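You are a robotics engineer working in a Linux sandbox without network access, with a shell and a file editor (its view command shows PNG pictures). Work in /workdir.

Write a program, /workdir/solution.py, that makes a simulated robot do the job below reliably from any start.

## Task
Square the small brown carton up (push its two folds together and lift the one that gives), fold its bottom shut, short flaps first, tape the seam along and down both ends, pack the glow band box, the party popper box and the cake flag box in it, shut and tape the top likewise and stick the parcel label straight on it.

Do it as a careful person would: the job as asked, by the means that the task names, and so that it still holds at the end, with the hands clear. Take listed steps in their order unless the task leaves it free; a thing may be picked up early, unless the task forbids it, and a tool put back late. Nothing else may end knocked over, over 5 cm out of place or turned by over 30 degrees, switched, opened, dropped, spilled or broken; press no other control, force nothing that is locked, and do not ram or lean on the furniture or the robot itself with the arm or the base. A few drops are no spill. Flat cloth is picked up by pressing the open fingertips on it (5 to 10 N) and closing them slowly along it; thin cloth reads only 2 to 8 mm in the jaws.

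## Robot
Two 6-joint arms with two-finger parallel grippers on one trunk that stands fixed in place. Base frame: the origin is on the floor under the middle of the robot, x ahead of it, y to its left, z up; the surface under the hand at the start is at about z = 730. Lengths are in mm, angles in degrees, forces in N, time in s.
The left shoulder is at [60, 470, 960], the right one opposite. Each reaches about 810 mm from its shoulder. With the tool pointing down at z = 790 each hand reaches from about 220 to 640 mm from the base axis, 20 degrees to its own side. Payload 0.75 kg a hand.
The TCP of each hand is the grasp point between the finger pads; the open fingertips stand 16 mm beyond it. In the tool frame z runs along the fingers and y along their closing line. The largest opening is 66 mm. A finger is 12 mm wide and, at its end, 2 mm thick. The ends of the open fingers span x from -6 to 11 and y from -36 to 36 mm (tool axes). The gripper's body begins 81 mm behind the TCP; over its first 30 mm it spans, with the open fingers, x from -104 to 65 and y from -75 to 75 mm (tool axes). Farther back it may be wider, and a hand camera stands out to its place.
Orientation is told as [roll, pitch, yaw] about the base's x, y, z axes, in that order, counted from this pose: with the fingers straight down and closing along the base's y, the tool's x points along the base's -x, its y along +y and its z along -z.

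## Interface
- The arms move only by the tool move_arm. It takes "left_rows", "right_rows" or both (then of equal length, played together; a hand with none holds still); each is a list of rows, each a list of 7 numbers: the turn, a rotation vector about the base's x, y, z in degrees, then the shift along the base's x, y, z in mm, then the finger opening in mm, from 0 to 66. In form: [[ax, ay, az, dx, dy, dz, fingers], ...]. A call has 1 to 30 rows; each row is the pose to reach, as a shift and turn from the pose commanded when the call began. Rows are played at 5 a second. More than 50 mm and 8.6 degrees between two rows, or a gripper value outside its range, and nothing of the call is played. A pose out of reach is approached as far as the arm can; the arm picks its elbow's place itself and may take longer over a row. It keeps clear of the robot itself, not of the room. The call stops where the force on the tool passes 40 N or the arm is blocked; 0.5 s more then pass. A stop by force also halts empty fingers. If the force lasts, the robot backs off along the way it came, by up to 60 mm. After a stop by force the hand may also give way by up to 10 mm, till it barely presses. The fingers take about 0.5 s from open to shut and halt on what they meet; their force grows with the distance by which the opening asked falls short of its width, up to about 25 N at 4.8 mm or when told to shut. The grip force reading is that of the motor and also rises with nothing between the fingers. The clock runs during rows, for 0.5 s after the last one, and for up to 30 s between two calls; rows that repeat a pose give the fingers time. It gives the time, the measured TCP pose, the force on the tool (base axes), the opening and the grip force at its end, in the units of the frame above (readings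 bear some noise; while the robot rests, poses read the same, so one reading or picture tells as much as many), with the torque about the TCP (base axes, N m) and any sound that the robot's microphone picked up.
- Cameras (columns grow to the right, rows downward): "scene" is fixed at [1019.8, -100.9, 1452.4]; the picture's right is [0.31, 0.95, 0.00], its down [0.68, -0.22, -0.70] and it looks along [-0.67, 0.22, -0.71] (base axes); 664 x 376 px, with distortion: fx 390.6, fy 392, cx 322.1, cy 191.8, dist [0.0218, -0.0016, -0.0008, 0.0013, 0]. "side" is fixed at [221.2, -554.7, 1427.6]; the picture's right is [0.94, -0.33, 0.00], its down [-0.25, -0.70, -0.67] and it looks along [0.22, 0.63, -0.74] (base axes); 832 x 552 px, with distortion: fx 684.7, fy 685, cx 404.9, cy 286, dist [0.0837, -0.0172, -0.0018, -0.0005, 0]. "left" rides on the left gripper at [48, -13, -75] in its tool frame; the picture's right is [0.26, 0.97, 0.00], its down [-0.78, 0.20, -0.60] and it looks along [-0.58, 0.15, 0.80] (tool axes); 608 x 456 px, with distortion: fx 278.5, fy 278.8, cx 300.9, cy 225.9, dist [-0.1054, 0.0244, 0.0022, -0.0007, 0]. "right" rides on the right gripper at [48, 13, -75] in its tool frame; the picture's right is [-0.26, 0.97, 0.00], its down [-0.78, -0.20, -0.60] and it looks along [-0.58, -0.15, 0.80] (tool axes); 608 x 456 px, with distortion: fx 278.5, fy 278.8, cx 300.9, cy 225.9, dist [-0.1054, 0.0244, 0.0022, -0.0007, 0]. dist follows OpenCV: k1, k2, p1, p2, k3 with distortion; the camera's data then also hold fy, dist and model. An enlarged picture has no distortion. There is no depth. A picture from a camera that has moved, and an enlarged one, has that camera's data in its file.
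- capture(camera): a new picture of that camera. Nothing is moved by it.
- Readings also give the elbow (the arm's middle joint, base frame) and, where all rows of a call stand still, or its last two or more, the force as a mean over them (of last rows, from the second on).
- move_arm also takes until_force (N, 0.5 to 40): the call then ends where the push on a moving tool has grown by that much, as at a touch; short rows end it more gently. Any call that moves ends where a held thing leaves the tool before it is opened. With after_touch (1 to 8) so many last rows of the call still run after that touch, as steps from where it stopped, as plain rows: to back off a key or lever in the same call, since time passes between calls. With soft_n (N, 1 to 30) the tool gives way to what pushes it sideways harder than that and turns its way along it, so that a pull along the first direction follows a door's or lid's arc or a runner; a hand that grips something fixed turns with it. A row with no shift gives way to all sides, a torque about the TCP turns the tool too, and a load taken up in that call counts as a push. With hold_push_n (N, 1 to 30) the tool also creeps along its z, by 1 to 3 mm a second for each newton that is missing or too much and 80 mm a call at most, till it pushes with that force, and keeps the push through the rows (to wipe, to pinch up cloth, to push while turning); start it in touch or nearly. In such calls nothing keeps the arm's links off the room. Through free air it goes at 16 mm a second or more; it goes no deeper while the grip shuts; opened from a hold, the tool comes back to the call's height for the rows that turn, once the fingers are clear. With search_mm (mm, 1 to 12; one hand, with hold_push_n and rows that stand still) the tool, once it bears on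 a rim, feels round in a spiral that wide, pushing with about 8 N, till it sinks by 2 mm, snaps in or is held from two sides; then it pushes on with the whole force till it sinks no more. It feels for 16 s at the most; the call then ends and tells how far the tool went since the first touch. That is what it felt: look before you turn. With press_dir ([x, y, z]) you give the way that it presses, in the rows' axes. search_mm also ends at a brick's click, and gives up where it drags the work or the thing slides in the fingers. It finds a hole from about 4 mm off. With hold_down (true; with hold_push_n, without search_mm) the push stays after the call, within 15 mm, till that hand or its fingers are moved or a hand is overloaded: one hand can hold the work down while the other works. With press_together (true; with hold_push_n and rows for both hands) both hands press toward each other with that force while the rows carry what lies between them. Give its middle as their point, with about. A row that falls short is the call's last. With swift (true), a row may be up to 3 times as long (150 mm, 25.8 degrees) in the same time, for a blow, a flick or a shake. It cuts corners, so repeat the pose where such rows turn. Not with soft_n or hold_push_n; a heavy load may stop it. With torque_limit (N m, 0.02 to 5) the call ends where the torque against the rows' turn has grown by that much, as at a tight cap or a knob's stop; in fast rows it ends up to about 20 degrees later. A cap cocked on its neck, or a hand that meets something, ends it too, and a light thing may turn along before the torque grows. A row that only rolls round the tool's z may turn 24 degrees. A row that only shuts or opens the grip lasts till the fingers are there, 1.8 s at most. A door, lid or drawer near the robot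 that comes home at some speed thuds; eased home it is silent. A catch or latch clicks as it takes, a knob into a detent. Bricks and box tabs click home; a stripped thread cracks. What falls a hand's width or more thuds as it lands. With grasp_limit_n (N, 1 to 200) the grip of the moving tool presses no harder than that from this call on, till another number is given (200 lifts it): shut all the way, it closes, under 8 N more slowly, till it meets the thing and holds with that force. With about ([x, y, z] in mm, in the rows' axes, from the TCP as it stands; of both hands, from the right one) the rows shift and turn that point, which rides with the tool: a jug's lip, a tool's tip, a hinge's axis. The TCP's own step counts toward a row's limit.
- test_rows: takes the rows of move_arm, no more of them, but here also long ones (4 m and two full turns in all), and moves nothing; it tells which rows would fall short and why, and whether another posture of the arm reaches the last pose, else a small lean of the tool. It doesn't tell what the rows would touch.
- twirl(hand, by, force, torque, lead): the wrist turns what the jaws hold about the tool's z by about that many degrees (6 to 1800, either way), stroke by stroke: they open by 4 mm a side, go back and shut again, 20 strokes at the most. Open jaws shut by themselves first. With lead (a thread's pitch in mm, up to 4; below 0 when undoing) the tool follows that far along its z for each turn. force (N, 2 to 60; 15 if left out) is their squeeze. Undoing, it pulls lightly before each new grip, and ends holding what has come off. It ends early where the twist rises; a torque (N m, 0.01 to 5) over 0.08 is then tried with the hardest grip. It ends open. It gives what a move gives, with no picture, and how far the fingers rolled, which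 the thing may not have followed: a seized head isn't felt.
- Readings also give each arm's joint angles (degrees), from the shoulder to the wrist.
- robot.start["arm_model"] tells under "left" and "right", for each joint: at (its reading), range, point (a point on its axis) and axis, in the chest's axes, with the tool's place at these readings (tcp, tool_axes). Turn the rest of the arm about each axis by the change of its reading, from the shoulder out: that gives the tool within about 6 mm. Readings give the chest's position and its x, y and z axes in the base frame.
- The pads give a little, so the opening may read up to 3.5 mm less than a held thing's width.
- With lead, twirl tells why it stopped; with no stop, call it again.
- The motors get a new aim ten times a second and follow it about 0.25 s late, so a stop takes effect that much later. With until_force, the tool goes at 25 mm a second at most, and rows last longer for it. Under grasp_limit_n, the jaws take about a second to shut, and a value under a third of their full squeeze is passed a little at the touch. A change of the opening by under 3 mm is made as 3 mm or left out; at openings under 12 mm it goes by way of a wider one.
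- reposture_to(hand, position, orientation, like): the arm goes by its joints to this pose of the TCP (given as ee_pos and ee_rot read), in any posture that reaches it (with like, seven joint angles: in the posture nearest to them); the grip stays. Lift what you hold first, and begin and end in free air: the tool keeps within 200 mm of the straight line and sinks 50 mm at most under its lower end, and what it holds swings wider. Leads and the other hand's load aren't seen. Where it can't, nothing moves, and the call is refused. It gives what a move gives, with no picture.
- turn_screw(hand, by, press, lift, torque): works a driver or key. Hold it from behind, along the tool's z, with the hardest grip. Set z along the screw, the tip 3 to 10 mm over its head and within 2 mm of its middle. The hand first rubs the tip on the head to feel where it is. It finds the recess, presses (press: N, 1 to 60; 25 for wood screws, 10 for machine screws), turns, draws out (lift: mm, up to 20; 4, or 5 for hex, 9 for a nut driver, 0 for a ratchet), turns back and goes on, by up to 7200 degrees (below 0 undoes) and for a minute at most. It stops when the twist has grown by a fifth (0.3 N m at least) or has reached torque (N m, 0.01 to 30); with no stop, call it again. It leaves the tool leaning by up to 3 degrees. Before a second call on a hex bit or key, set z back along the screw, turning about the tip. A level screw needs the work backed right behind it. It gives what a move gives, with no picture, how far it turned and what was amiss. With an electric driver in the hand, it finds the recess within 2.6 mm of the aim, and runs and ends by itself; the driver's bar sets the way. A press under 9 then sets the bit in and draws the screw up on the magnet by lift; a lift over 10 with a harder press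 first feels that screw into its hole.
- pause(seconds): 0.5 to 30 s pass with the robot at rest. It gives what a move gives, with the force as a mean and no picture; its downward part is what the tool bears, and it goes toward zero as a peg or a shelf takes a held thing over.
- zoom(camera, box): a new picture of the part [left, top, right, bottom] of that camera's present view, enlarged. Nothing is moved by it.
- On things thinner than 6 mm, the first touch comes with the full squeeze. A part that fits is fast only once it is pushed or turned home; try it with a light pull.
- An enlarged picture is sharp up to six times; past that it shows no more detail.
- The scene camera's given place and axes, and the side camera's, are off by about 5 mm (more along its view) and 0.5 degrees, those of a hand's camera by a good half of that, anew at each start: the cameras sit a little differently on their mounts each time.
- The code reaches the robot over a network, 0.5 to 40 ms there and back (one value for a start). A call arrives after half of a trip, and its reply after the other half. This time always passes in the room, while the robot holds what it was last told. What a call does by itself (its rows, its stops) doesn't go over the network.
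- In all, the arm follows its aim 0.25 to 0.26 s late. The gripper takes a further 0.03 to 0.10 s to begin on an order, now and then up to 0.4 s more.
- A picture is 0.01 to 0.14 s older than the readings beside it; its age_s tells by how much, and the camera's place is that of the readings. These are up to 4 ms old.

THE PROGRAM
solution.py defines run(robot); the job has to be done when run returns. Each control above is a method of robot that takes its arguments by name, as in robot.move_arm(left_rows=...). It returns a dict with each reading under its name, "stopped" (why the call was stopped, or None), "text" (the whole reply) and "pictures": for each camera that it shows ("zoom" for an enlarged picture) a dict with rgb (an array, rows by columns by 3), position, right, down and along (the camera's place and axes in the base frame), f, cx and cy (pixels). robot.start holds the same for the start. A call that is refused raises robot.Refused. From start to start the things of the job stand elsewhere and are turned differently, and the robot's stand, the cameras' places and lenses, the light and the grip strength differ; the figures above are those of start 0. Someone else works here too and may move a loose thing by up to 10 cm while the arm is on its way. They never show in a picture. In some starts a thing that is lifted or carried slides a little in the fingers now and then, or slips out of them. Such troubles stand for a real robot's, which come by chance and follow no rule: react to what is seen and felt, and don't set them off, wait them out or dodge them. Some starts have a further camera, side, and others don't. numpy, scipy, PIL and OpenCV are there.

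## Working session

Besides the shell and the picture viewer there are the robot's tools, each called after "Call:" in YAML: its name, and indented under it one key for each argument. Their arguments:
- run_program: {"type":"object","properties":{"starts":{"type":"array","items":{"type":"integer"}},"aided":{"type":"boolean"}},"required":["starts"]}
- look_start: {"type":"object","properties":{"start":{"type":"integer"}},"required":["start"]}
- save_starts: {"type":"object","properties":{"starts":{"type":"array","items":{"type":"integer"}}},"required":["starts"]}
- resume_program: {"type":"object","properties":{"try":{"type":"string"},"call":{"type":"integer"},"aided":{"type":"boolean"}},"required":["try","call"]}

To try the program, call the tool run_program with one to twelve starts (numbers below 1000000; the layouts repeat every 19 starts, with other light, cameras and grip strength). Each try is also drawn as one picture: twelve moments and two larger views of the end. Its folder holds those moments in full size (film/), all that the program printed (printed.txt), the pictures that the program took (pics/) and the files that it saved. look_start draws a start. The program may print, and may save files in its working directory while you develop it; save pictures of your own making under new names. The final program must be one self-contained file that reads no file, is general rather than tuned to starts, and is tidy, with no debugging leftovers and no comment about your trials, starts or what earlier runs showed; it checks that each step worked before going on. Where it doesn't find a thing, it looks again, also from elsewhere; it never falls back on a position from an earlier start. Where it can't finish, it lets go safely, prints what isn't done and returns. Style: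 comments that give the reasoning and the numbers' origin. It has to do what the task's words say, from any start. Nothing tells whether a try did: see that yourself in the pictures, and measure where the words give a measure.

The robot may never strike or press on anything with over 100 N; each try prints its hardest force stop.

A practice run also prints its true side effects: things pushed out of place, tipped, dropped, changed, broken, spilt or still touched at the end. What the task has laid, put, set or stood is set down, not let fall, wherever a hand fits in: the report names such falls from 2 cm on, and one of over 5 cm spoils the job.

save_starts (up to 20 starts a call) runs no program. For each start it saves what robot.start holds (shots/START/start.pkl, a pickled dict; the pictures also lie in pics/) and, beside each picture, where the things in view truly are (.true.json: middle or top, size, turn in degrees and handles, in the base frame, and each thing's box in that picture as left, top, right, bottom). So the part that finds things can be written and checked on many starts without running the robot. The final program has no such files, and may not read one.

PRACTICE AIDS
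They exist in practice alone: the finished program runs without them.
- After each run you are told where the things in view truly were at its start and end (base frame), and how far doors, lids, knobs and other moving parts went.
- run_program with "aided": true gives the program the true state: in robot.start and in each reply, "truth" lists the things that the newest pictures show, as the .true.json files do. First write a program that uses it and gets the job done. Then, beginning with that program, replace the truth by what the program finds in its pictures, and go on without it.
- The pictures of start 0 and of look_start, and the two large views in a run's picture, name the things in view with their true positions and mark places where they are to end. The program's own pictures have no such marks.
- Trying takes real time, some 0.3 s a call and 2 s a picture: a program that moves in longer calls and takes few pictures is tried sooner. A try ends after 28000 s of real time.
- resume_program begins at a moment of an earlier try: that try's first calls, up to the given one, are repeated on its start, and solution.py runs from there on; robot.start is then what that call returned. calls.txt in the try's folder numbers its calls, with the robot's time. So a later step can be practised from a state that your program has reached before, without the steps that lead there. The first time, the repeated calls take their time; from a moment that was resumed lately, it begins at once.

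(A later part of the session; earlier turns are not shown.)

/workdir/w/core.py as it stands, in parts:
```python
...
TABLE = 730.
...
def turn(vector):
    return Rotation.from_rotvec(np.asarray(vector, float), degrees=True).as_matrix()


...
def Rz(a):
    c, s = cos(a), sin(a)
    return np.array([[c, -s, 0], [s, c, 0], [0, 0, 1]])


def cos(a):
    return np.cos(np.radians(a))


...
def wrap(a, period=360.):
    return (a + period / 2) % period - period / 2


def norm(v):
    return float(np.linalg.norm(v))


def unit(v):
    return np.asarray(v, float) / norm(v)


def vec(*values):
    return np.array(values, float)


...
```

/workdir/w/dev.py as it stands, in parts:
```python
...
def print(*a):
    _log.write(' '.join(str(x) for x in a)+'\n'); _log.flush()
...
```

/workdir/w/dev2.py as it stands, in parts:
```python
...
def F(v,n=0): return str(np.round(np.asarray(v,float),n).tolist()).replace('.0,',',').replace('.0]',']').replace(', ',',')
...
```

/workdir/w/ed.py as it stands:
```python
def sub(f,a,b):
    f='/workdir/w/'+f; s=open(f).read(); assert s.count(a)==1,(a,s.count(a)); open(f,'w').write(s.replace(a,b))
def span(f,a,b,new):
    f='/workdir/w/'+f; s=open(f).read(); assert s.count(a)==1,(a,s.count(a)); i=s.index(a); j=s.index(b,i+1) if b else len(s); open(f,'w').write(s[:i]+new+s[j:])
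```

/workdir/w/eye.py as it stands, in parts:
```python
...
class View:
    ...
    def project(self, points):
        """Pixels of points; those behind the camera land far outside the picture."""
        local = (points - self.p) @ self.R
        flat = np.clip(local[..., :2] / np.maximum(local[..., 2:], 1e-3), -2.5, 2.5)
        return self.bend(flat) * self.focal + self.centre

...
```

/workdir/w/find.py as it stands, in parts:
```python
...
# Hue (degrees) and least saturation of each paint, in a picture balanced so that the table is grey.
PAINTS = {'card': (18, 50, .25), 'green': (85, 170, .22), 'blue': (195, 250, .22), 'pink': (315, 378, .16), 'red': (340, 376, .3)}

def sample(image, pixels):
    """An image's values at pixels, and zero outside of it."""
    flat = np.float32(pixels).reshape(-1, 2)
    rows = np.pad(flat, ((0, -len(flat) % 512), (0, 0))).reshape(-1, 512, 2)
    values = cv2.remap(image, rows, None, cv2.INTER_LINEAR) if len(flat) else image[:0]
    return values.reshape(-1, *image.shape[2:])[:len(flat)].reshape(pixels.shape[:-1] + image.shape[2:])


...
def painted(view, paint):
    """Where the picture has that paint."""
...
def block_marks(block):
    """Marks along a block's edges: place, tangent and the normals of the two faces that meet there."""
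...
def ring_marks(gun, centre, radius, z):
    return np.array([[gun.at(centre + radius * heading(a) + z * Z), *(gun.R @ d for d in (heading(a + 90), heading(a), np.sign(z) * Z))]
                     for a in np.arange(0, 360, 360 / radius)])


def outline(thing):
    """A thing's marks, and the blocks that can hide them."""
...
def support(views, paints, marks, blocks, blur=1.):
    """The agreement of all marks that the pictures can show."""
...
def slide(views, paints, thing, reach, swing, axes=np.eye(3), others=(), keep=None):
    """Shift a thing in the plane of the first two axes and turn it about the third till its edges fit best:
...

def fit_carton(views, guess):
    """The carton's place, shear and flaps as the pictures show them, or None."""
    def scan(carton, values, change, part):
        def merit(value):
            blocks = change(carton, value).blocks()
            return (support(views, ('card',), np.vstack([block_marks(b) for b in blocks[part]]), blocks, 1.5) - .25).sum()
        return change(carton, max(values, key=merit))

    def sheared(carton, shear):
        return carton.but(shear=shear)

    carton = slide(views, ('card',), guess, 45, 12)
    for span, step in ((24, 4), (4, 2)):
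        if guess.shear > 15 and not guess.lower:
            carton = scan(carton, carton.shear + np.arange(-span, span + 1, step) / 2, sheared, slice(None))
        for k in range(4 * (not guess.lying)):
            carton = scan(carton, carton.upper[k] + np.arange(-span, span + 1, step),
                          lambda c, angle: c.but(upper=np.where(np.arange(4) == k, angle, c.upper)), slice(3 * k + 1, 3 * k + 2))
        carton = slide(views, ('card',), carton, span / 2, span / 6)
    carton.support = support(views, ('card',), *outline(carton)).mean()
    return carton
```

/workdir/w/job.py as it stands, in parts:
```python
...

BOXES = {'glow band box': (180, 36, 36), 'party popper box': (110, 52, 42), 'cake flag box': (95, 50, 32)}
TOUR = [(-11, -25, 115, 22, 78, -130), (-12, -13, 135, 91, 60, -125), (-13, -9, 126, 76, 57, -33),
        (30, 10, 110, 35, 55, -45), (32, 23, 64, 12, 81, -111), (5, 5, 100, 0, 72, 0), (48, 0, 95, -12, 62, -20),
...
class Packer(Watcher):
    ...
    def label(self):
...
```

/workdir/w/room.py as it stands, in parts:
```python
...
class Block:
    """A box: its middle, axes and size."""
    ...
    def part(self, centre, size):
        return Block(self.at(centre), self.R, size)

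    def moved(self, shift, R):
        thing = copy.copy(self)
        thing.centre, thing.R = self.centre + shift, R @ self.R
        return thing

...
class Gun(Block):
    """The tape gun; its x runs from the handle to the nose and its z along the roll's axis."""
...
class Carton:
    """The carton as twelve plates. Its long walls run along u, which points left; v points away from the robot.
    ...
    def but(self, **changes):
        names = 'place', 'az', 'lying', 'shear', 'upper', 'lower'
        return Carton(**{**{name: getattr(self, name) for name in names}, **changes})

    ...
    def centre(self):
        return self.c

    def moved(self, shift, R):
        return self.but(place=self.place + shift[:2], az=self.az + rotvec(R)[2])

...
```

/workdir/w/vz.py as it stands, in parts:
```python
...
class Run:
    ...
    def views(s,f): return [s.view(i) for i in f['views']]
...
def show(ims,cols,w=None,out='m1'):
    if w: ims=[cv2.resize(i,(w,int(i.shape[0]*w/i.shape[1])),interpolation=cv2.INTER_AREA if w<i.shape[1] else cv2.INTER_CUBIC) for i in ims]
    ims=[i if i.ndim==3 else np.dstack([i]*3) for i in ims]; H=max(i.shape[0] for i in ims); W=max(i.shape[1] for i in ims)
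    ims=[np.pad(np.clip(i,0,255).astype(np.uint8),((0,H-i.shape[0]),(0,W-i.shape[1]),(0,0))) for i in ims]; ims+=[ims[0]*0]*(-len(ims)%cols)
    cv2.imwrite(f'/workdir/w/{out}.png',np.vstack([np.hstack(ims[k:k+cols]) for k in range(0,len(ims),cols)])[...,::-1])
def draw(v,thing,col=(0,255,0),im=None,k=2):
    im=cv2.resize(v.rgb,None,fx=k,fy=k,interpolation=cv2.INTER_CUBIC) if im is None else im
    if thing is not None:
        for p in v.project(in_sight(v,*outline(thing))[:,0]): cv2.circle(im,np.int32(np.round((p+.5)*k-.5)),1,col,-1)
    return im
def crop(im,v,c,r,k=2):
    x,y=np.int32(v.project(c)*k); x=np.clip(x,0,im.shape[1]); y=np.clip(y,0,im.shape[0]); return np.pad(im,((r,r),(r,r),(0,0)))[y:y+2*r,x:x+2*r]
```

```bash
cd /workdir/w; python3 - <<'E'
s=open('find.py').read()
s=s[:s.index('def fit_carton')]+'''def fit_carton(views, guess, reach=45, swing=12):
    """The carton's place, shear and flaps as the pictures show them, or None."""
    def scan(options, part):
        def merit(option):
            blocks = option.blocks()
            return (support(views, CARD, np.vstack([block_marks(b) for b in blocks[part]]), blocks, 1.5) - .25).sum()
        return max(options, key=merit)

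    def sheared(shear):
        """While it lies, most of what is seen is the upper wall, so that one is kept in its place."""
        return carton.but(shear=shear, place=carton.place + carton.lying * 75 * (cos(shear) - cos(carton.shear)) * carton.u[:2])

    carton = slide(views, CARD, guess, reach, swing)
    flaps = () if guess.lying else (1, 3) if min(guess.upper[1::2]) > 60 else range(4)
    for changes in (np.arange(-24, 25, 4), np.arange(-4, 5, 2)):
        if guess.shear > 15 and not guess.lower:
            carton = scan((sheared(carton.shear + change / 2) for change in changes), slice(None))
        for k in flaps:
            carton = scan((carton.but(upper=carton.upper + change * np.eye(4)[k]) for change in changes), slice(3 * k + 1, 3 * k + 2))
        carton = slide(views, CARD, carton, changes[-1] / 2, changes[-1] / 6)
    carton.support = support(views, CARD, *outline(carton)).mean()
    return carton


BOXES = {'glow band box': (180, 36, 36), 'party popper box': (110, 52, 42), 'cake flag box': (95, 50, 32)}
BOARDS = {'tape gun board': (350, 240, 9), 'order board': (160, 340, 9)}
CARD = ('card',)
# In the order of the search: what is found can't be taken for a later thing.
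COLOURS = {'tape gun': ('red', 'card'), 'glow band box': ('green',), 'party popper box': ('blue',), 'cake flag box': ('pink',),
           'label feeder': ('black', 'white'), 'carton': CARD, **dict.fromkeys(BOARDS, CARD)}
# The table as a grid of cells of 4 mm.
CELLS = np.stack(np.meshgrid(np.arange(140., 720, 4), np.arange(-620., 760, 4), [0.], indexing='ij'), -1)[:, :, 0]


def make(name, place=(0, 0), yaw=0., floor=TABLE + 9):
    """A thing as it lies on a board, or on another floor."""
    if name == 'carton':
        return Carton(place, 90 + wrap(yaw, 180), lying=True, shear=2.)
    if name in ('tape gun', 'label feeder'):
        kind, height = (Gun, 29) if name == 'tape gun' else (Feeder, 37.5)
        return kind(vec(*place, floor + height), Rz(yaw))
    size = {**BOXES, **BOARDS}[name]
    return Block(vec(*place, (TABLE if name in BOARDS else floor) + size[2] / 2), Rz(yaw), size)


def patches(name):
    """The painted patches of a thing at the origin, seen from above."""
    thing = make(name)
    if name == 'tape gun':
        return [('red', thing.part((38, 8.5, 0), (64, 64, 50))), ('red', thing.part((-87.5, -16, 0), (131, 21, 30)))]
    if name == 'label feeder':
        return [('black', thing), ('white', thing.label())]
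    return [(COLOURS[name][0], Block(thing.centre, np.eye(3), (253, 372, 13)) if name == 'carton' else thing)]


def within(block, points, by=0.):
    """Whether points lie over or under a level block that is grown by so much."""
    return (np.abs((points - block.centre) @ block.R)[..., :2] < block.half[:2] + by).all(-1)


def plan_view(views, paint, level):
    """For each cell the share of the pictures that show that paint there, at that level."""
    points, votes, count = CELLS + level * Z, 0, .3
    for view in views:
        pixels = view.project(points)
        seen = (sample(view.free, pixels) > 0) * np.clip(3 * (view.p[2] - level) / np.linalg.norm(points - view.p, axis=2) - 1, 0, 1)
        votes, count = votes + seen * sample(painted(view, paint), pixels), count + seen
    return np.float32(votes / count)


def locate(views, name, area):
    """Where within an area of cells the plan view is most like a thing: inside painted, a rim round it not."""
    parts = patches(name)
    maps = [plan_view(views, paint, block.centre[2] + block.half[2]) for paint, block in parts]
    size = int(max(norm(block.half) + norm(block.centre[:2]) for _, block in parts) / 4) + 5
    grid, best = CELLS[:2 * size + 1, :2 * size + 1] - CELLS[size, size], (-9,)
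    for yaw in range(0, 180 * len(parts), 6):
        points, score = grid @ Rz(yaw), 0
        for (_, block), found in zip(parts, maps):
            inside = within(block, points)
            rim = within(block, points, 16) & ~inside
            score = score + cv2.filter2D(found * area, -1, inside / inside.sum() - rim / rim.sum(), borderType=cv2.BORDER_CONSTANT)
        best = max(best, (score.max(), yaw, tuple(CELLS[np.unravel_index(score.argmax(), score.shape)][:2])))
    return best[2], best[1], best[0]


def refine(name, views, guess, reach=20, swing=12):
    thing = slide(views, COLOURS[name], guess, reach, swing)
    thing.support = support(views, COLOURS[name], *outline(thing)).mean()
    return thing


def showing(views, place, count=6):
    """The nearest pictures that show a place, and not from too low."""
    good = [view for view in views if sample(view.free, view.project(place)[None])[0] and unit(view.p - place)[2] > .45]
    return sorted(good, key=lambda view: norm(view.p - place))[:count]


def find_things(views):
    things, area = {}, CELLS[..., 0] > 170
    for name in COLOURS:
        place, yaw, score = locate(views, name, area | (name in BOARDS) & ~things_carton if 'carton' in things else area)
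        guess = make(name, place, yaw)
        things[name] = refine(name, showing(views, guess.centre), guess)
        things[name].score = score
        things[name].guess = guess
        for _, block in patches(name):
            area = area & ~within(block.moved(vec(*place, 0) + (Rz(yaw) - np.eye(3)) @ block.centre, Rz(yaw)), CELLS, 6)
        if name == 'carton':
            things_carton = within(patches(name)[0][1].moved(vec(*place, 0), Rz(yaw)), CELLS, 6)
    return things
'''
s=s.replace("('card',), np.vstack","CARD, np.vstack")
open('find.py','w').write(s)
from ed import sub
sub('job.py',"BOXES = {'glow band box': (180, 36, 36), 'party popper box': (110, 52, 42), 'cake flag box': (95, 50, 32)}\n","")
E
cat > t7.py <<'E'
exec(open('/workdir/w/vz.py').read())
ims=[]
def yw(t): return t.az if isinstance(t,Carton) else t.yaw
for r in sum((runs(p) for p in sys.argv[1:]),[]):
    f=r.fits[0]; V=r.views(f); t=time.time(); got=find_things(V); print(r.name,f'{time.time()-t:.1f}s')
    for k,c in got.items():
        if k not in f['true']: print('   ',k,F(c.centre),F(c.half*2),F(c.yaw)); continue
        T=f['true'][k]; per=360 if k in('tape gun','label feeder') else 180
        print(f'   {k:18s}',F((c.centre-T.centre),1),f'{wrap(yw(c)-yw(T),per):.1f} sup {c.support:.2f}',*([f'| score {c.score:.2f}',F(c.guess.centre-c.centre),f'{wrap(yw(c.guess)-yw(c),per):.0f}'] if hasattr(c,'score') else []))
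        if len(ims)<32:
            v=showing(V,c.centre)[0]; ims.append(crop(draw(v,c),v,c.centre,240))
show(ims,8,240)
E
python3 t7.py '079*' '078*22'
```

```text
079_start19 5.4s
   tape gun           [-0.8,-3.5,0] 0.1 sup 0.69 | score 1.31 [-1,2,0] -1
   glow band box      [0.7,-2.8,0] -0.7 sup 0.76 | score 0.37 [0,1,0] -0
   party popper box   [2.8,-29,0] -0.3 sup 0.23 | score 0.25 [-5,-25,0] -3
   cake flag box      [24.8,-26.5,0] 83.9 sup 0.17 | score 0.21 [-26,-23,0] -21
   label feeder       [-47.6,-0,0] -179.8 sup 0.34 | score 0.74 [1,2,0] -3
   carton             [2.4,-2.4,0] -0.6 sup 0.52 | score 0.82 [1,0,0] -2
   tape gun board     [-0.5,-3.3,0.5] 89.2 sup 0.63 | score 0.54 [2,0,0] -0
   order board        [69.4,-763.4,0.5] 87.1 sup 0.25 | score 0.37 [1,15,0] -0
079_start24 4.9s
   tape gun           [-8.9,1.6,0] 0.9 sup 0.71 | score 1.36 [2,-3,0] -2
   glow band box      [-8.4,0,0] 0.6 sup 0.65 | score 0.37 [-1,0,0] -2
   party popper box   [-8.5,-19.3,0] 0.1 sup 0.32 | score 0.24 [-3,-23,0] -4
   cake flag box      [-13.7,-0.9,0] 9.7 sup 0.19 | score 0.30 [-15,-26,0] 22
   label feeder       [43.9,-1.7,0] -179.9 sup 0.33 | score 0.60 [1,-0,0] 2
   carton             [-9.4,0.8,0] -0.5 sup 0.52 | score 0.81 [1,-0,0] -3
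   tape gun board     [-9.3,0.5,0.5] -89.6 sup 0.63 | score 0.48 [1,1,0] -1
   order board        [70.6,-699.9,0.5] -86.5 sup 0.20 | score 0.41 [1,13,0] -2
079_start26 4.8s
   tape gun           [-2.3,3.9,0] 2.0 sup 0.62 | score 1.35 [2,-3,0] -2
   glow band box      [-3.3,2.7,0] 0.3 sup 0.59 | score 0.39 [1,2,0] -0
   party popper box   [-6,-22.3,0] 0.6 sup 0.38 | score 0.27 [2,-29,0] -1
   cake flag box      [-6.3,-2.9,0] -1.2 sup 0.46 | score 0.26 [19,-28,0] -23
   label feeder       [-58.4,-0.7,0] -179.7 sup 0.42 | score 0.69 [1,2,0] -0
   carton             [-5,0.4,0] 0.2 sup 0.52 | score 0.92 [1,2,0] -0
   tape gun board     [-2.5,3,0.5] -89.6 sup 0.61 | score 0.53 [1,0,0] -0
   order board        [11,-607,0.5] 0.3 sup 0.43 | score 0.39 [-3,4,0] -0
079_start29 4.8s
   tape gun           [-0.2,-3.1,0] 1.5 sup 0.62 | score 1.24 [1,4,0] 4
   glow band box      [2.1,-2.5,0] -0.2 sup 0.57 | score 0.30 [2,8,0] -1
   party popper box   [7.4,-33.1,0] 1.0 sup 0.27 | score 0.24 [5,-22,0] 1
   cake flag box      [164.1,-739.4,0] -58.9 sup 0.16 | score 0.29 [-8,-10,0] -17
   label feeder       [-47.6,-4.3,0] -179.0 sup 0.33 | score 0.67 [-1,0,0] 1
   carton             [3.6,-1.8,0] 0.2 sup 0.50 | score 0.83 [1,4,0] -0
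   tape gun board     [0,-3,0.5] -89.8 sup 0.49 | score 0.45 [2,3,0] -1
   order board        [76.8,-755.4,0.5] 74.8 sup 0.25 | score 0.40 [15,25,0] 5
078_start22 5.0s
   tape gun           [0.8,1.4,0] 0.8 sup 0.60 | score 1.35 [-1,-0,0] -1
   glow band box      [0.6,2.2,0] 0.3 sup 0.64 | score 0.33 [2,2,0] -0
   party popper box   [-7.2,-22,0] 1.3 sup 0.26 | score 0.30 [-3,-26,0] 2
   cake flag box      [-4.5,-7,0] -5.0 sup 0.21 | score 0.24 [11,-26,0] -22
   label feeder       [-54.3,11.4,0] -179.4 sup 0.35 | score 0.69 [1,2,0] 2
   carton             [-1.9,3.2,0] -0.3 sup 0.53 | score 0.84 [-2,1,0] 2
   tape gun board     [2.9,2.1,0.5] -90.0 sup 0.60 | score 0.53 [-1,1,0] -0
   order board        [60.5,-694.5,0.5] -74.3 sup 0.16 | score 0.41 [11,-7,0] 5
```

View /workdir/w/m1.png

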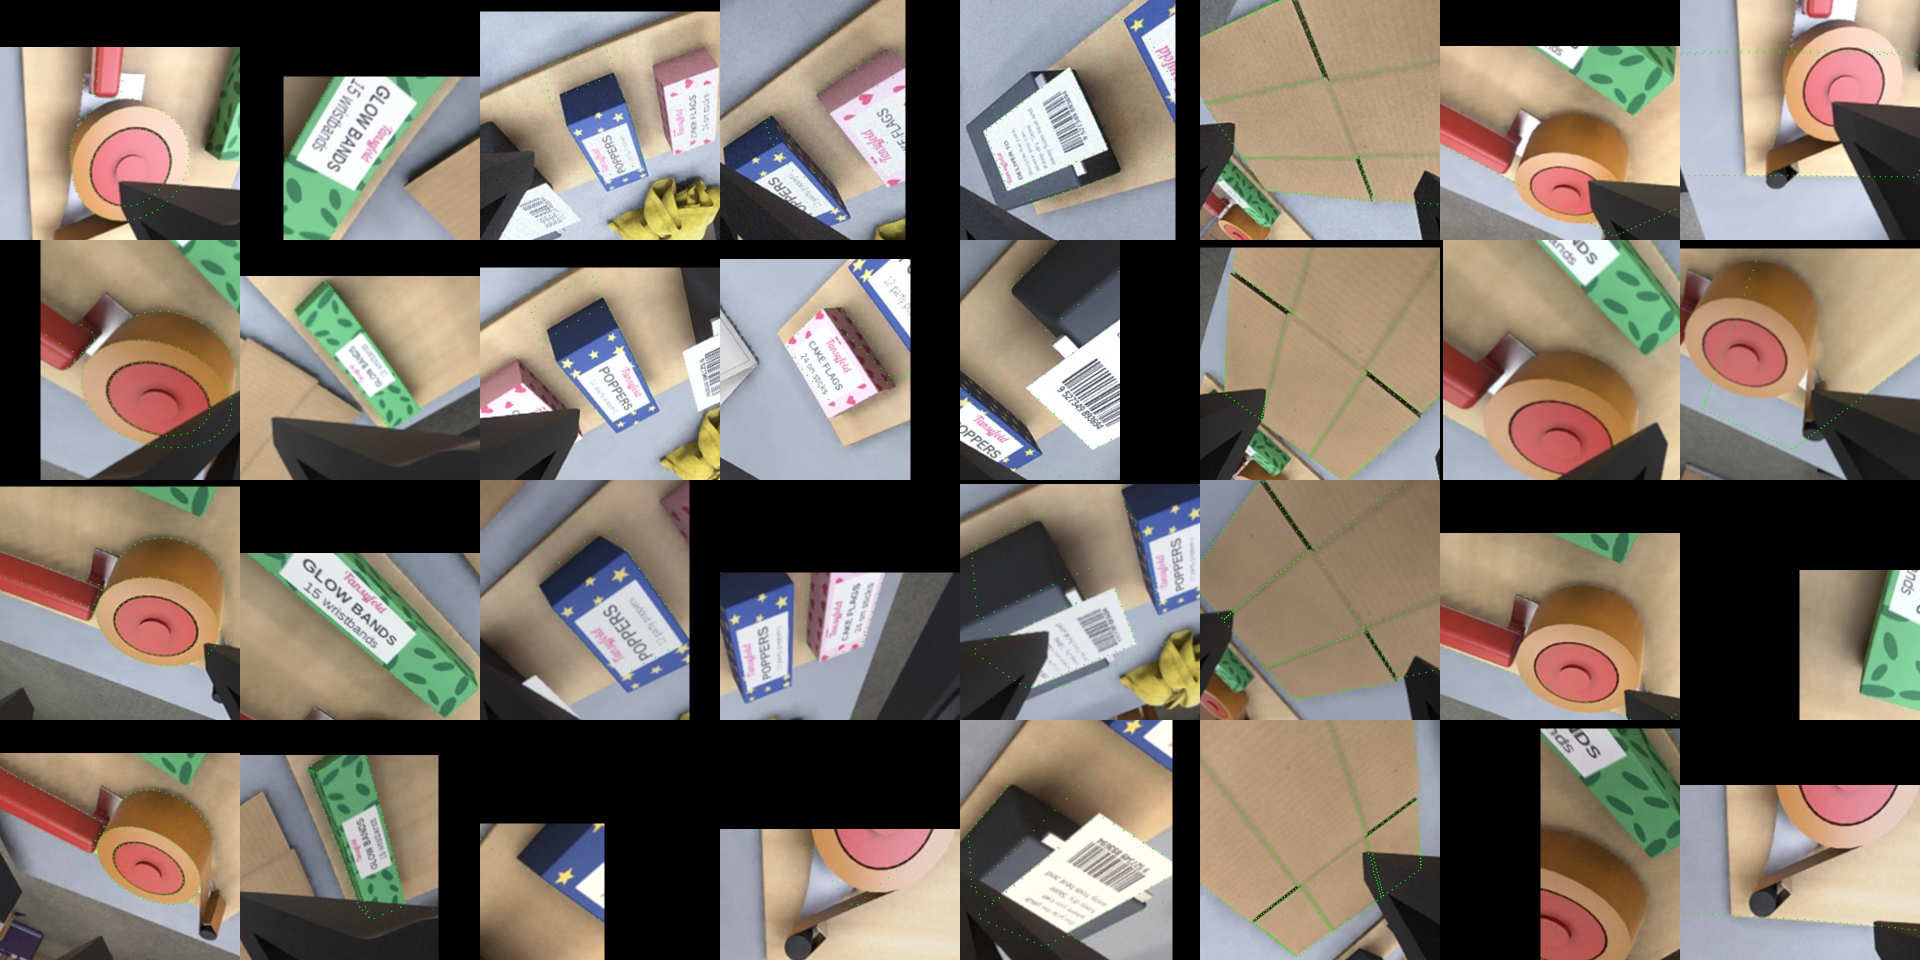

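```bash
cd /workdir/w; python3 - <<'E'
s=open('find.py').read()
s=s[:s.index('def patches')]+'''def patches(name, thing):
    """A thing's painted patches, each as a block whose middle is at the level where it is best seen."""
    if name == 'tape gun':
        return [('red', thing.part((38, 8.5, 25), (64, 64, 0))), ('red', thing.part((-87.5, -16, 10), (131, 21, 0)))]
    if name == 'label feeder':
        return [('black', thing), ('white', thing.label())]
    if name == 'carton':
        return [('card', Block(thing.c, Rz(thing.az - 90), (253, 372, 0)))]
    if name in BOXES:
        return [(COLOURS[name][0], thing), ('white', thing.part((0, 0, thing.half[2]), (66, 2 * thing.half[1] - 12, 0)))]
    return [('card', thing)]


def within(block, points, by=0.):
    """Whether points lie over or under a level block that is grown by so much."""
    return (np.abs((points - block.centre) @ block.R)[..., :2] < block.half[:2] + by).all(-1)


def plan_view(views, paint, level):
    """For each cell the share of the pictures that show that paint there, at that level."""
    points, votes, count = CELLS + level * Z, 0, .3
    for view in views:
        pixels = view.project(points)
        seen = (sample(view.free, pixels) > 0) * np.clip(3 * (view.p[2] - level) / np.linalg.norm(points - view.p, axis=2) - 1, 0, 1)
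        votes, count = votes + seen * sample(painted(view, paint), pixels), count + seen
    return np.float32(votes / count)


def locate(views, name, area):
    """Where within an area of cells the plan view is most like a thing: each patch painted, a rim round it not.
    The patch that is matched worse counts most, so a white label alone isn't taken for a box."""
    parts = patches(name, make(name))
    maps = [plan_view(views, paint, block.centre[2]) * area for paint, block in parts]
    size = int(max(norm(block.half) + norm(block.centre[:2]) for _, block in parts) / 4) + 5
    grid, best = CELLS[:2 * size + 1, :2 * size + 1] - CELLS[size, size], (-9,)
    for yaw in range(0, 360 if name in ONE_WAY else 180, 6):
        points, score = grid @ Rz(yaw), 1
        for (_, block), found in zip(parts, maps):
            inside = within(block, points)
            rim = within(block, points, 16) & ~inside
            kernel = inside / inside.sum() - .6 * rim / rim.sum()
            score = score * np.maximum(cv2.filter2D(found, -1, kernel, borderType=cv2.BORDER_CONSTANT), 0)
        best = max(best, (score.max(), yaw, tuple(CELLS[np.unravel_index(score.argmax(), score.shape)][:2])))
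    return best[2], best[1], best[0]


def refine(name, views, guess, reach=24, swing=14):
    thing = slide(views, COLOURS[name], guess, reach, swing)
    thing.support = support(views, COLOURS[name], *outline(thing)).mean()
    return thing


def showing(views, place, count=6):
    """The nearest pictures that show a place, and not from too low."""
    good = [view for view in views if sample(view.free, view.project(place)[None])[0] and unit(view.p - place)[2] > .45]
    return sorted(good, key=lambda view: norm(view.p - place))[:count]


def find_things(views):
    things, area = {}, CELLS[..., 0] > 170
    for name in COLOURS:
        place, yaw, score = locate(views, name, area)
        guess = make(name, place, yaw)
        things[name] = refine(name, showing(views, guess.centre), guess)
        things[name].score = score
        things[name].guess = guess
        for _, block in patches(name, things[name]):
            area = area & ~within(block, CELLS, 6)
    return things
'''
s=s.replace("CARD = ('card',)\n","CARD, ONE_WAY = ('card',), ('tape gun', 'label feeder')\n").replace("if name in ('tape gun', 'label feeder'):","if name in ONE_WAY:")
open('find.py','w').write(s)
E
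python3 t7.py '079*' '078*22'; python3 - <<'E'
exec(open('/workdir/w/vz.py').read())
ims=[]
cols={'card':(200,150,90),'green':(0,200,0),'blue':(0,0,255),'pink':(255,120,255),'black':(40,0,80),'table':(120,140,160),'white':(255,255,255)}
for r in runs('079*'):
    V=r.views(r.fits[0]); T=r.fits[0]['true']
    for v in showing(V,T['party popper box'].centre)[1:3]:
        im=np.zeros_like(v.rgb)
        for p,c in cols.items(): im[painted(v,p)>0]=c
        ims+=[v.rgb,im]
show(ims,4,480)
E
```

```text
079_start19 5.7s
   tape gun           [-0.8,-3.6,0] 0.0 sup 0.69 | score 0.57 [-1,-2,0] -1
   glow band box      [0.7,-2.8,0] -0.7 sup 0.76 | score 0.37 [0,1,0] -0
   party popper box   [4.2,-2.2,0] -0.5 sup 0.52 | score 0.19 [2,-8,0] -2
   cake flag box      [4.2,-1,0] -0.6 sup 0.60 | score 0.18 [-1,-13,0] 4
   label feeder       [-20.7,-29.5,0] -86.5 sup 0.13 | score 0.16 [14,-16,0] -6
   carton             [2.3,-2.4,0] -0.6 sup 0.52 | score 0.85 [-2,0,0] -2
   tape gun board     [-0.5,-3.3,0.5] 89.2 sup 0.63 | score 0.48 [2,0,0] -0
   order board        [-98.9,317.1,0.5] -60.2 sup 0.09 | score 0.35 [-3,-25,0] 15
079_start24 4.9s
   tape gun           [-9.2,1.5,0] 1.0 sup 0.71 | score 0.55 [2,1,0] 4
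   glow band box      [-8.4,0,0] 0.7 sup 0.65 | score 0.38 [-1,0,0] 4
   party popper box   [-8,-0.5,0] 0.2 sup 0.50 | score 0.18 [0,-9,0] -4
   cake flag box      [-8.1,-1.3,0] 0.1 sup 0.44 | score 0.25 [-5,-10,0] 2
   label feeder       [-8.3,0.5,0] -0.1 sup 0.43 | score 0.13 [-3,-11,0] 8
   carton             [-9.4,0.8,0] -0.5 sup 0.52 | score 0.84 [1,-0,0] -3
   tape gun board     [-9.3,0.5,0.5] -89.6 sup 0.63 | score 0.42 [1,1,0] -1
   order board        [-85.1,344.3,0.5] -69.3 sup 0.11 | score 0.39 [-3,-19,0] 17
079_start26 5.0s
   tape gun           [-2.3,3.9,0] 2.0 sup 0.62 | score 0.55 [2,-3,0] -2
   glow band box      [-3.3,2.7,0] 0.3 sup 0.59 | score 0.35 [1,2,0] -0
   party popper box   [-6.4,0.2,0] 0.6 sup 0.62 | score 0.19 [-2,-7,0] -1
   cake flag box      [-6.3,-1.5,0] 0.7 sup 0.55 | score 0.21 [7,-13,0] -1
   label feeder       [-16.7,-26.9,0] -89.4 sup 0.14 | score 0.12 [4,-16,0] -1
   carton             [-5,0.4,0] 0.2 sup 0.52 | score 0.91 [1,-2,0] -0
   tape gun board     [-2.5,3,0.5] -89.6 sup 0.61 | score 0.45 [1,0,0] -0
   order board        [-56.4,275.1,0.5] -62.1 sup 0.08 | score 0.40 [-8,26,0] 8
079_start29 4.7s
   tape gun           [-0.3,-3.2,0] 1.5 sup 0.62 | score 0.52 [1,-4,0] -2
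   glow band box      [1.8,-2.4,0] -0.2 sup 0.57 | score 0.32 [2,3,0] -1
   party popper box   [5.5,0.1,0] -0.6 sup 0.55 | score 0.17 [-1,-3,0] 3
   cake flag box      [5.6,-0.3,0] 1.5 sup 0.48 | score 0.18 [2,-21,0] -12
   label feeder       [-16.6,-30.6,0] -70.1 sup 0.09 | score 0.12 [20,-13,0] -18
   carton             [3.6,-1.7,0] 0.2 sup 0.50 | score 0.89 [1,0,0] -0
   tape gun board     [0.2,-3.1,0.5] -89.8 sup 0.49 | score 0.44 [2,-1,0] -1
   order board        [-10.2,330.7,0.5] 76.8 sup 0.31 | score 0.43 [-30,-25,0] -15
078_start22 5.2s
   tape gun           [0.8,1.4,0] 0.8 sup 0.60 | score 0.53 [-1,-0,0] -1
   glow band box      [0.4,2.2,0] 0.3 sup 0.64 | score 0.38 [-1,2,0] -0
   party popper box   [-3.4,4.4,0] 0.8 sup 0.60 | score 0.21 [-3,-8,0] 2
   cake flag box      [-4.1,2.4,0] 1.0 sup 0.56 | score 0.19 [2,-15,0] -4
   label feeder       [-15.3,-19.8,0] -87.5 sup 0.13 | score 0.16 [6,-15,0] 6
   carton             [-1.9,3.2,0] -0.3 sup 0.53 | score 0.86 [2,1,0] 2
   tape gun board     [2.9,2.1,0.5] -90.0 sup 0.60 | score 0.43 [-1,1,0] -0
   order board        [-111.8,335.1,0.5] -57.3 sup 0.08 | score 0.39 [-1,-29,0] 18
```

View /workdir/w/m1.png

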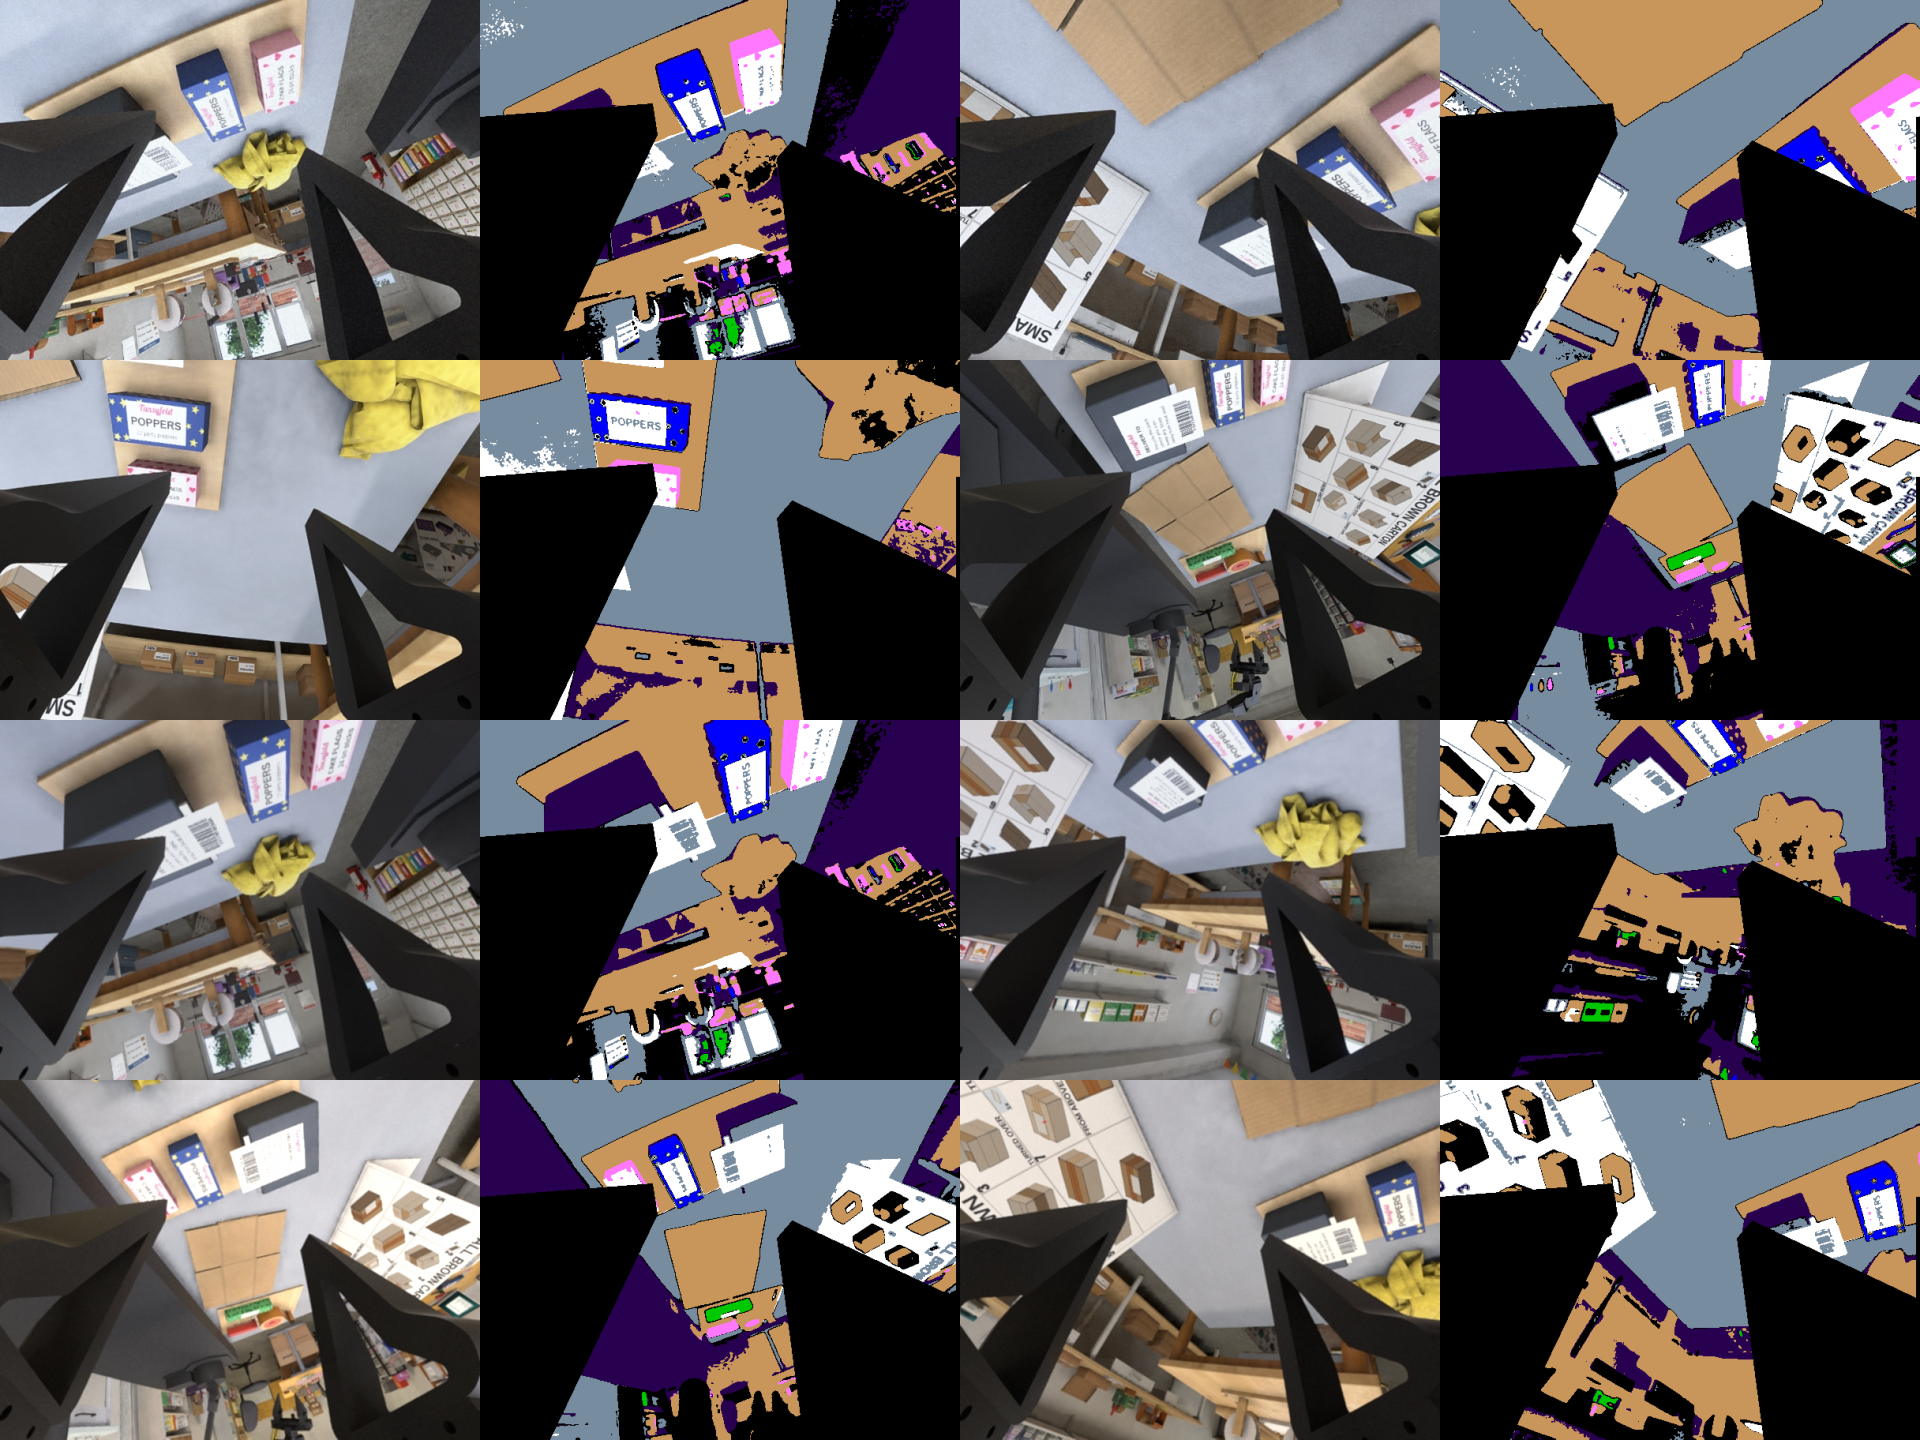

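```bash
cd /workdir/w; python3 - <<'E'
from ed import sub,span
s=open('find.py').read()
s=s.replace("'card': (18, 50, .25)","'card': (18, 44, .25), 'yellow': (44, 70, .4)")
s=s.replace("return [('black', thing), ('white', thing.label())]","return [('black', thing.part((0, 0, -30), (118, 120, 0))), ('white', thing.label())]")
s=s[:s.index('def locate')]+'''def candidates(views, name, area):
    """Places and turns within an area of cells at which the plan view is like a thing: each of its patches
    painted, and a rim round that not. The best comes first, and the others differ from it in their turn."""
    parts, found = patches(name, make(name)), []
    maps = [plan_view(views, paint, block.centre[2]) * area for paint, block in parts]
    size = int(max(norm(block.half) + norm(block.centre[:2]) for _, block in parts) / 4) + 5
    grid, period = CELLS[:2 * size + 1, :2 * size + 1] - CELLS[size, size], 360 if name in ONE_WAY else 180
    for yaw in range(0, period, 6):
        points, score = grid @ Rz(yaw), 1
        for (_, block), share in zip(parts, maps):
            inside = within(block, points)
            rim = within(block, points, 16) & ~inside
            kernel = inside / inside.sum() - .6 * rim / rim.sum()
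            score = score * np.maximum(cv2.filter2D(share, -1, kernel, borderType=cv2.BORDER_CONSTANT), 0)
        found.append((score.max(), yaw, tuple(CELLS[np.unravel_index(score.argmax(), score.shape)][:2])))
    least = max(.4 * max(found)[0], .02)
    while found and max(found)[0] > least:
        _, yaw, place = max(found)
        yield place, yaw
        found = [other for other in found if abs(wrap(other[1] - yaw, period)) > 25]


def rating(name, views, thing):
    return support(views, COLOURS[name], *outline(thing)).mean()


def showing(views, place, count=6):
    """The nearest pictures that show a place, and not from too low."""
    good = [view for view in views if sample(view.free, view.project(place)[None])[0] and unit(view.p - place)[2] > .45]
    return sorted(good, key=lambda view: norm(view.p - place))[:count]


def search(views, name, area):
    best = (0, None)
    for place, yaw in itertools.islice(candidates(views, name, area), 5):
        guess = make(name, place, yaw)
        near = showing(views, guess.centre)
        if near:
            thing = slide(near, COLOURS[name], guess, 30, 14)
            thing.support = rating(name, near, thing)
            best = max(best, (thing.support, thing), key=lambda option: option[0])
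            if best[0] > .5:
                break
    return best[1]


def find_things(views):
    things, area = {}, CELLS[..., 0] > 170
    for name in COLOURS:
        things[name] = search(views, name, area)
        if name != 'tape gun' and name in BOXES or name == 'label feeder':
            continue
        for _, block in patches(name, things[name]):
            area = area & ~within(block, CELLS, 6)
    return things
'''
open('find.py','w').write(s)
E
python3 t7.py '079*' '078*22'
```

```text
079_start19 6.3s
   tape gun           [-0.8,-3.6,0] 0.0 sup 0.69
   glow band box      [0.7,-2.8,0] -0.7 sup 0.76
   party popper box   [4.2,-2.2,0] -0.5 sup 0.52
   cake flag box      [4.2,-1,0] -0.6 sup 0.60
   label feeder       [4.4,-2,0] 0.3 sup 0.44
   carton             [2.3,-2.4,0] -0.6 sup 0.52
   tape gun board     [-0.5,-3.3,0.5] 89.2 sup 0.63
   order board        [4.5,-2.3,0.5] -0.4 sup 0.54
079_start24 6.4s
   tape gun           [-9.2,1.5,0] 1.0 sup 0.71
   glow band box      [-8.4,0,0] 0.7 sup 0.65
   party popper box   [-8,-0.5,0] 0.2 sup 0.50
   cake flag box      [-8.1,-1.3,0] 0.1 sup 0.44
   label feeder       [-8.3,0.5,0] -0.2 sup 0.43
   carton             [-9.4,0.8,0] -0.5 sup 0.52
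   tape gun board     [-9.3,0.5,0.5] -89.6 sup 0.63
   order board        [-8.5,-0.5,0.5] 0.3 sup 0.46
079_start26 5.5s
   tape gun           [-2.3,3.9,0] 2.0 sup 0.62
   glow band box      [-3.3,2.7,0] 0.3 sup 0.59
   party popper box   [-6.4,0.2,0] 0.6 sup 0.62
   cake flag box      [-6.3,-1.5,0] 0.7 sup 0.55
   label feeder       [-6.5,-0.5,0] 0.3 sup 0.49
   carton             [-5,0.4,0] 0.2 sup 0.52
   tape gun board     [-2.5,3,0.5] -89.6 sup 0.61
   order board        [-6.3,0.1,0.5] 0.3 sup 0.50
079_start29 7.4s
   tape gun           [-0.3,-3.2,0] 1.5 sup 0.62
   glow band box      [1.8,-2.4,0] -0.2 sup 0.57
   party popper box   [5.5,0.1,0] -0.6 sup 0.55
   cake flag box      [5.6,-0.3,0] 1.5 sup 0.48
   label feeder       [4.6,0.7,0] -0.5 sup 0.41
   carton             [3.6,-1.7,0] 0.2 sup 0.50
   tape gun board     [0.2,-3.1,0.5] -89.8 sup 0.49
   order board        [4.6,-0.6,0.5] -0.9 sup 0.49
078_start22 5.6s
   tape gun           [0.8,1.4,0] 0.8 sup 0.60
   glow band box      [0.4,2.2,0] 0.3 sup 0.64
   party popper box   [-3.4,4.4,0] 0.8 sup 0.60
   cake flag box      [-4.1,2.4,0] 1.0 sup 0.56
   label feeder       [-2.5,4.6,0] 1.5 sup 0.41
   carton             [-1.9,3.2,0] -0.3 sup 0.53
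   tape gun board     [2.9,2.1,0.5] -90.0 sup 0.60
   order board        [-1.8,3.8,0.5] 1.1 sup 0.54
```

View /workdir/w/m1.png

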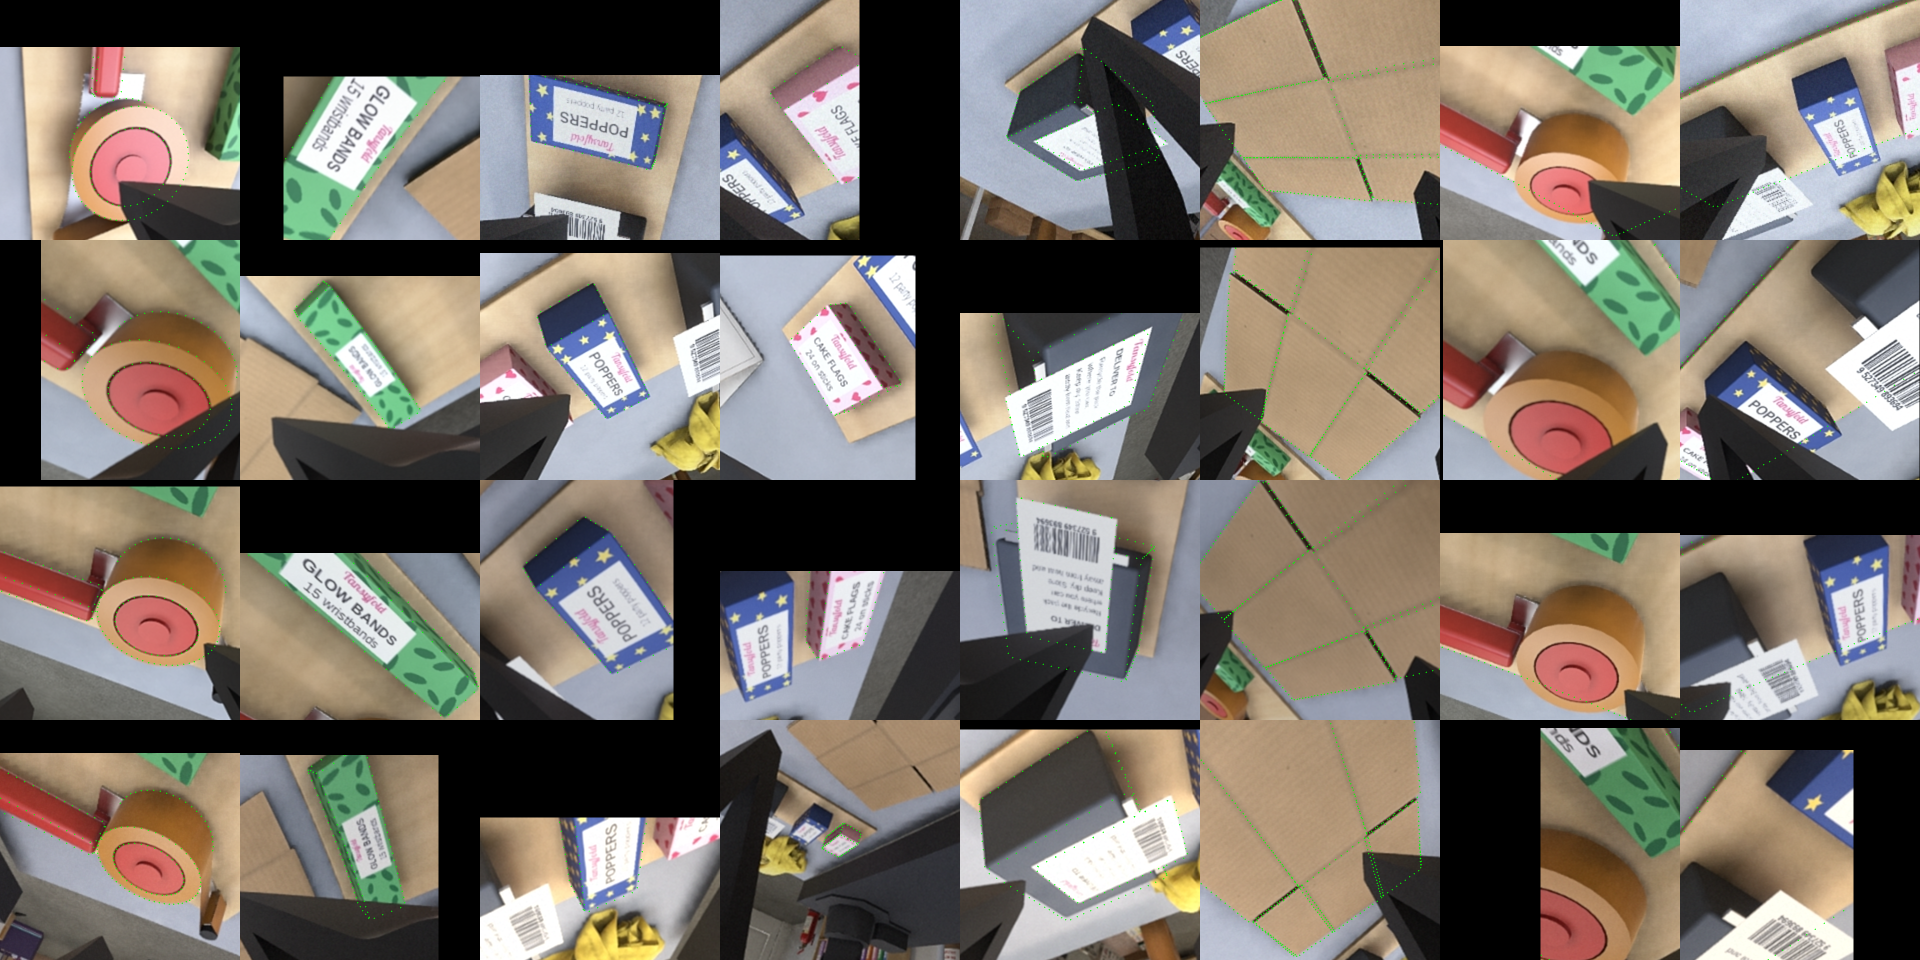

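```bash
cd /workdir/w; cat > t8.py <<'E'
exec(open('/workdir/w/vz.py').read())
D=[]
for r in runs('079*')+runs('078*22'):
    V=r.views(r.fits[0]); got=find_things(V); D.append((V,got))
    out=[]
    for k in('carton','tape gun board','order board','glow band box','party popper box','label feeder','tape gun'):
        t=got[k]; near=showing(V,t.centre,10); best=[]
        for dz in range(-6,7,1):
            W=[copy.copy(v) for v in near]
            for v in W: v.p=v.p-dz*Z
            best.append((rating(k,W,slide(W,COLOURS[k],t,6,2)),dz))
        out.append(f'{k[:6]} {max(best)[1]}')
    print(r.name,out)
def scan(name,fn,vals):
    s=[np.mean([np.sum(support(showing(V,g[name].centre),COLOURS[name],fn(g[name],x),outline(g[name])[1] if name=='tape gun' else [g[name].part((0,0,0),(1,1,1))],.6)) for V,g in D]) for x in vals]; return vals[int(np.argmax(s))],F(s)
print('feeder front',scan('label feeder',lambda t,x:block_marks(t.part(((59+x)/2,0,0),(59-x,120,75))),list(range(-62,-36,2))))
print('feeder top',scan('label feeder',lambda t,x:block_marks(t.part((6,0,(x-75)/2),(106,120,x))),list(range(66,80,1))))
for R0,zs in((54,range(22,30)),(37,range(22,32))):
    for R in (R0-2,R0-1,R0,R0+1,R0+2): print('ring',R,scan('tape gun',lambda t,z:ring_marks(t,Gun.ROLL,R,z),list(zs)))
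for R in (12,14,16,18): print('knob',R,scan('tape gun',lambda t,z:ring_marks(t,Gun.ROLL,R,z),list(range(24,40,2))))
for y in(-19,-18,-17,-16,-15,-14): print('handle y',y,scan('tape gun',lambda t,w:block_marks(t.part((-87.5,y,0),(131,w,30))),[18,20,22,24]))
for z in(-6,-4,-2,0,2): print('handle z',z,scan('tape gun',lambda t,w:block_marks(t.part((-87.5,-16,z),(131,21,w))),[24,26,28,30,32,34]))
E
python3 t8.py
```

```text
Still running in the background as job /tmp/bash_jobs.1000/4d562f196c6d (pid 12240).
```

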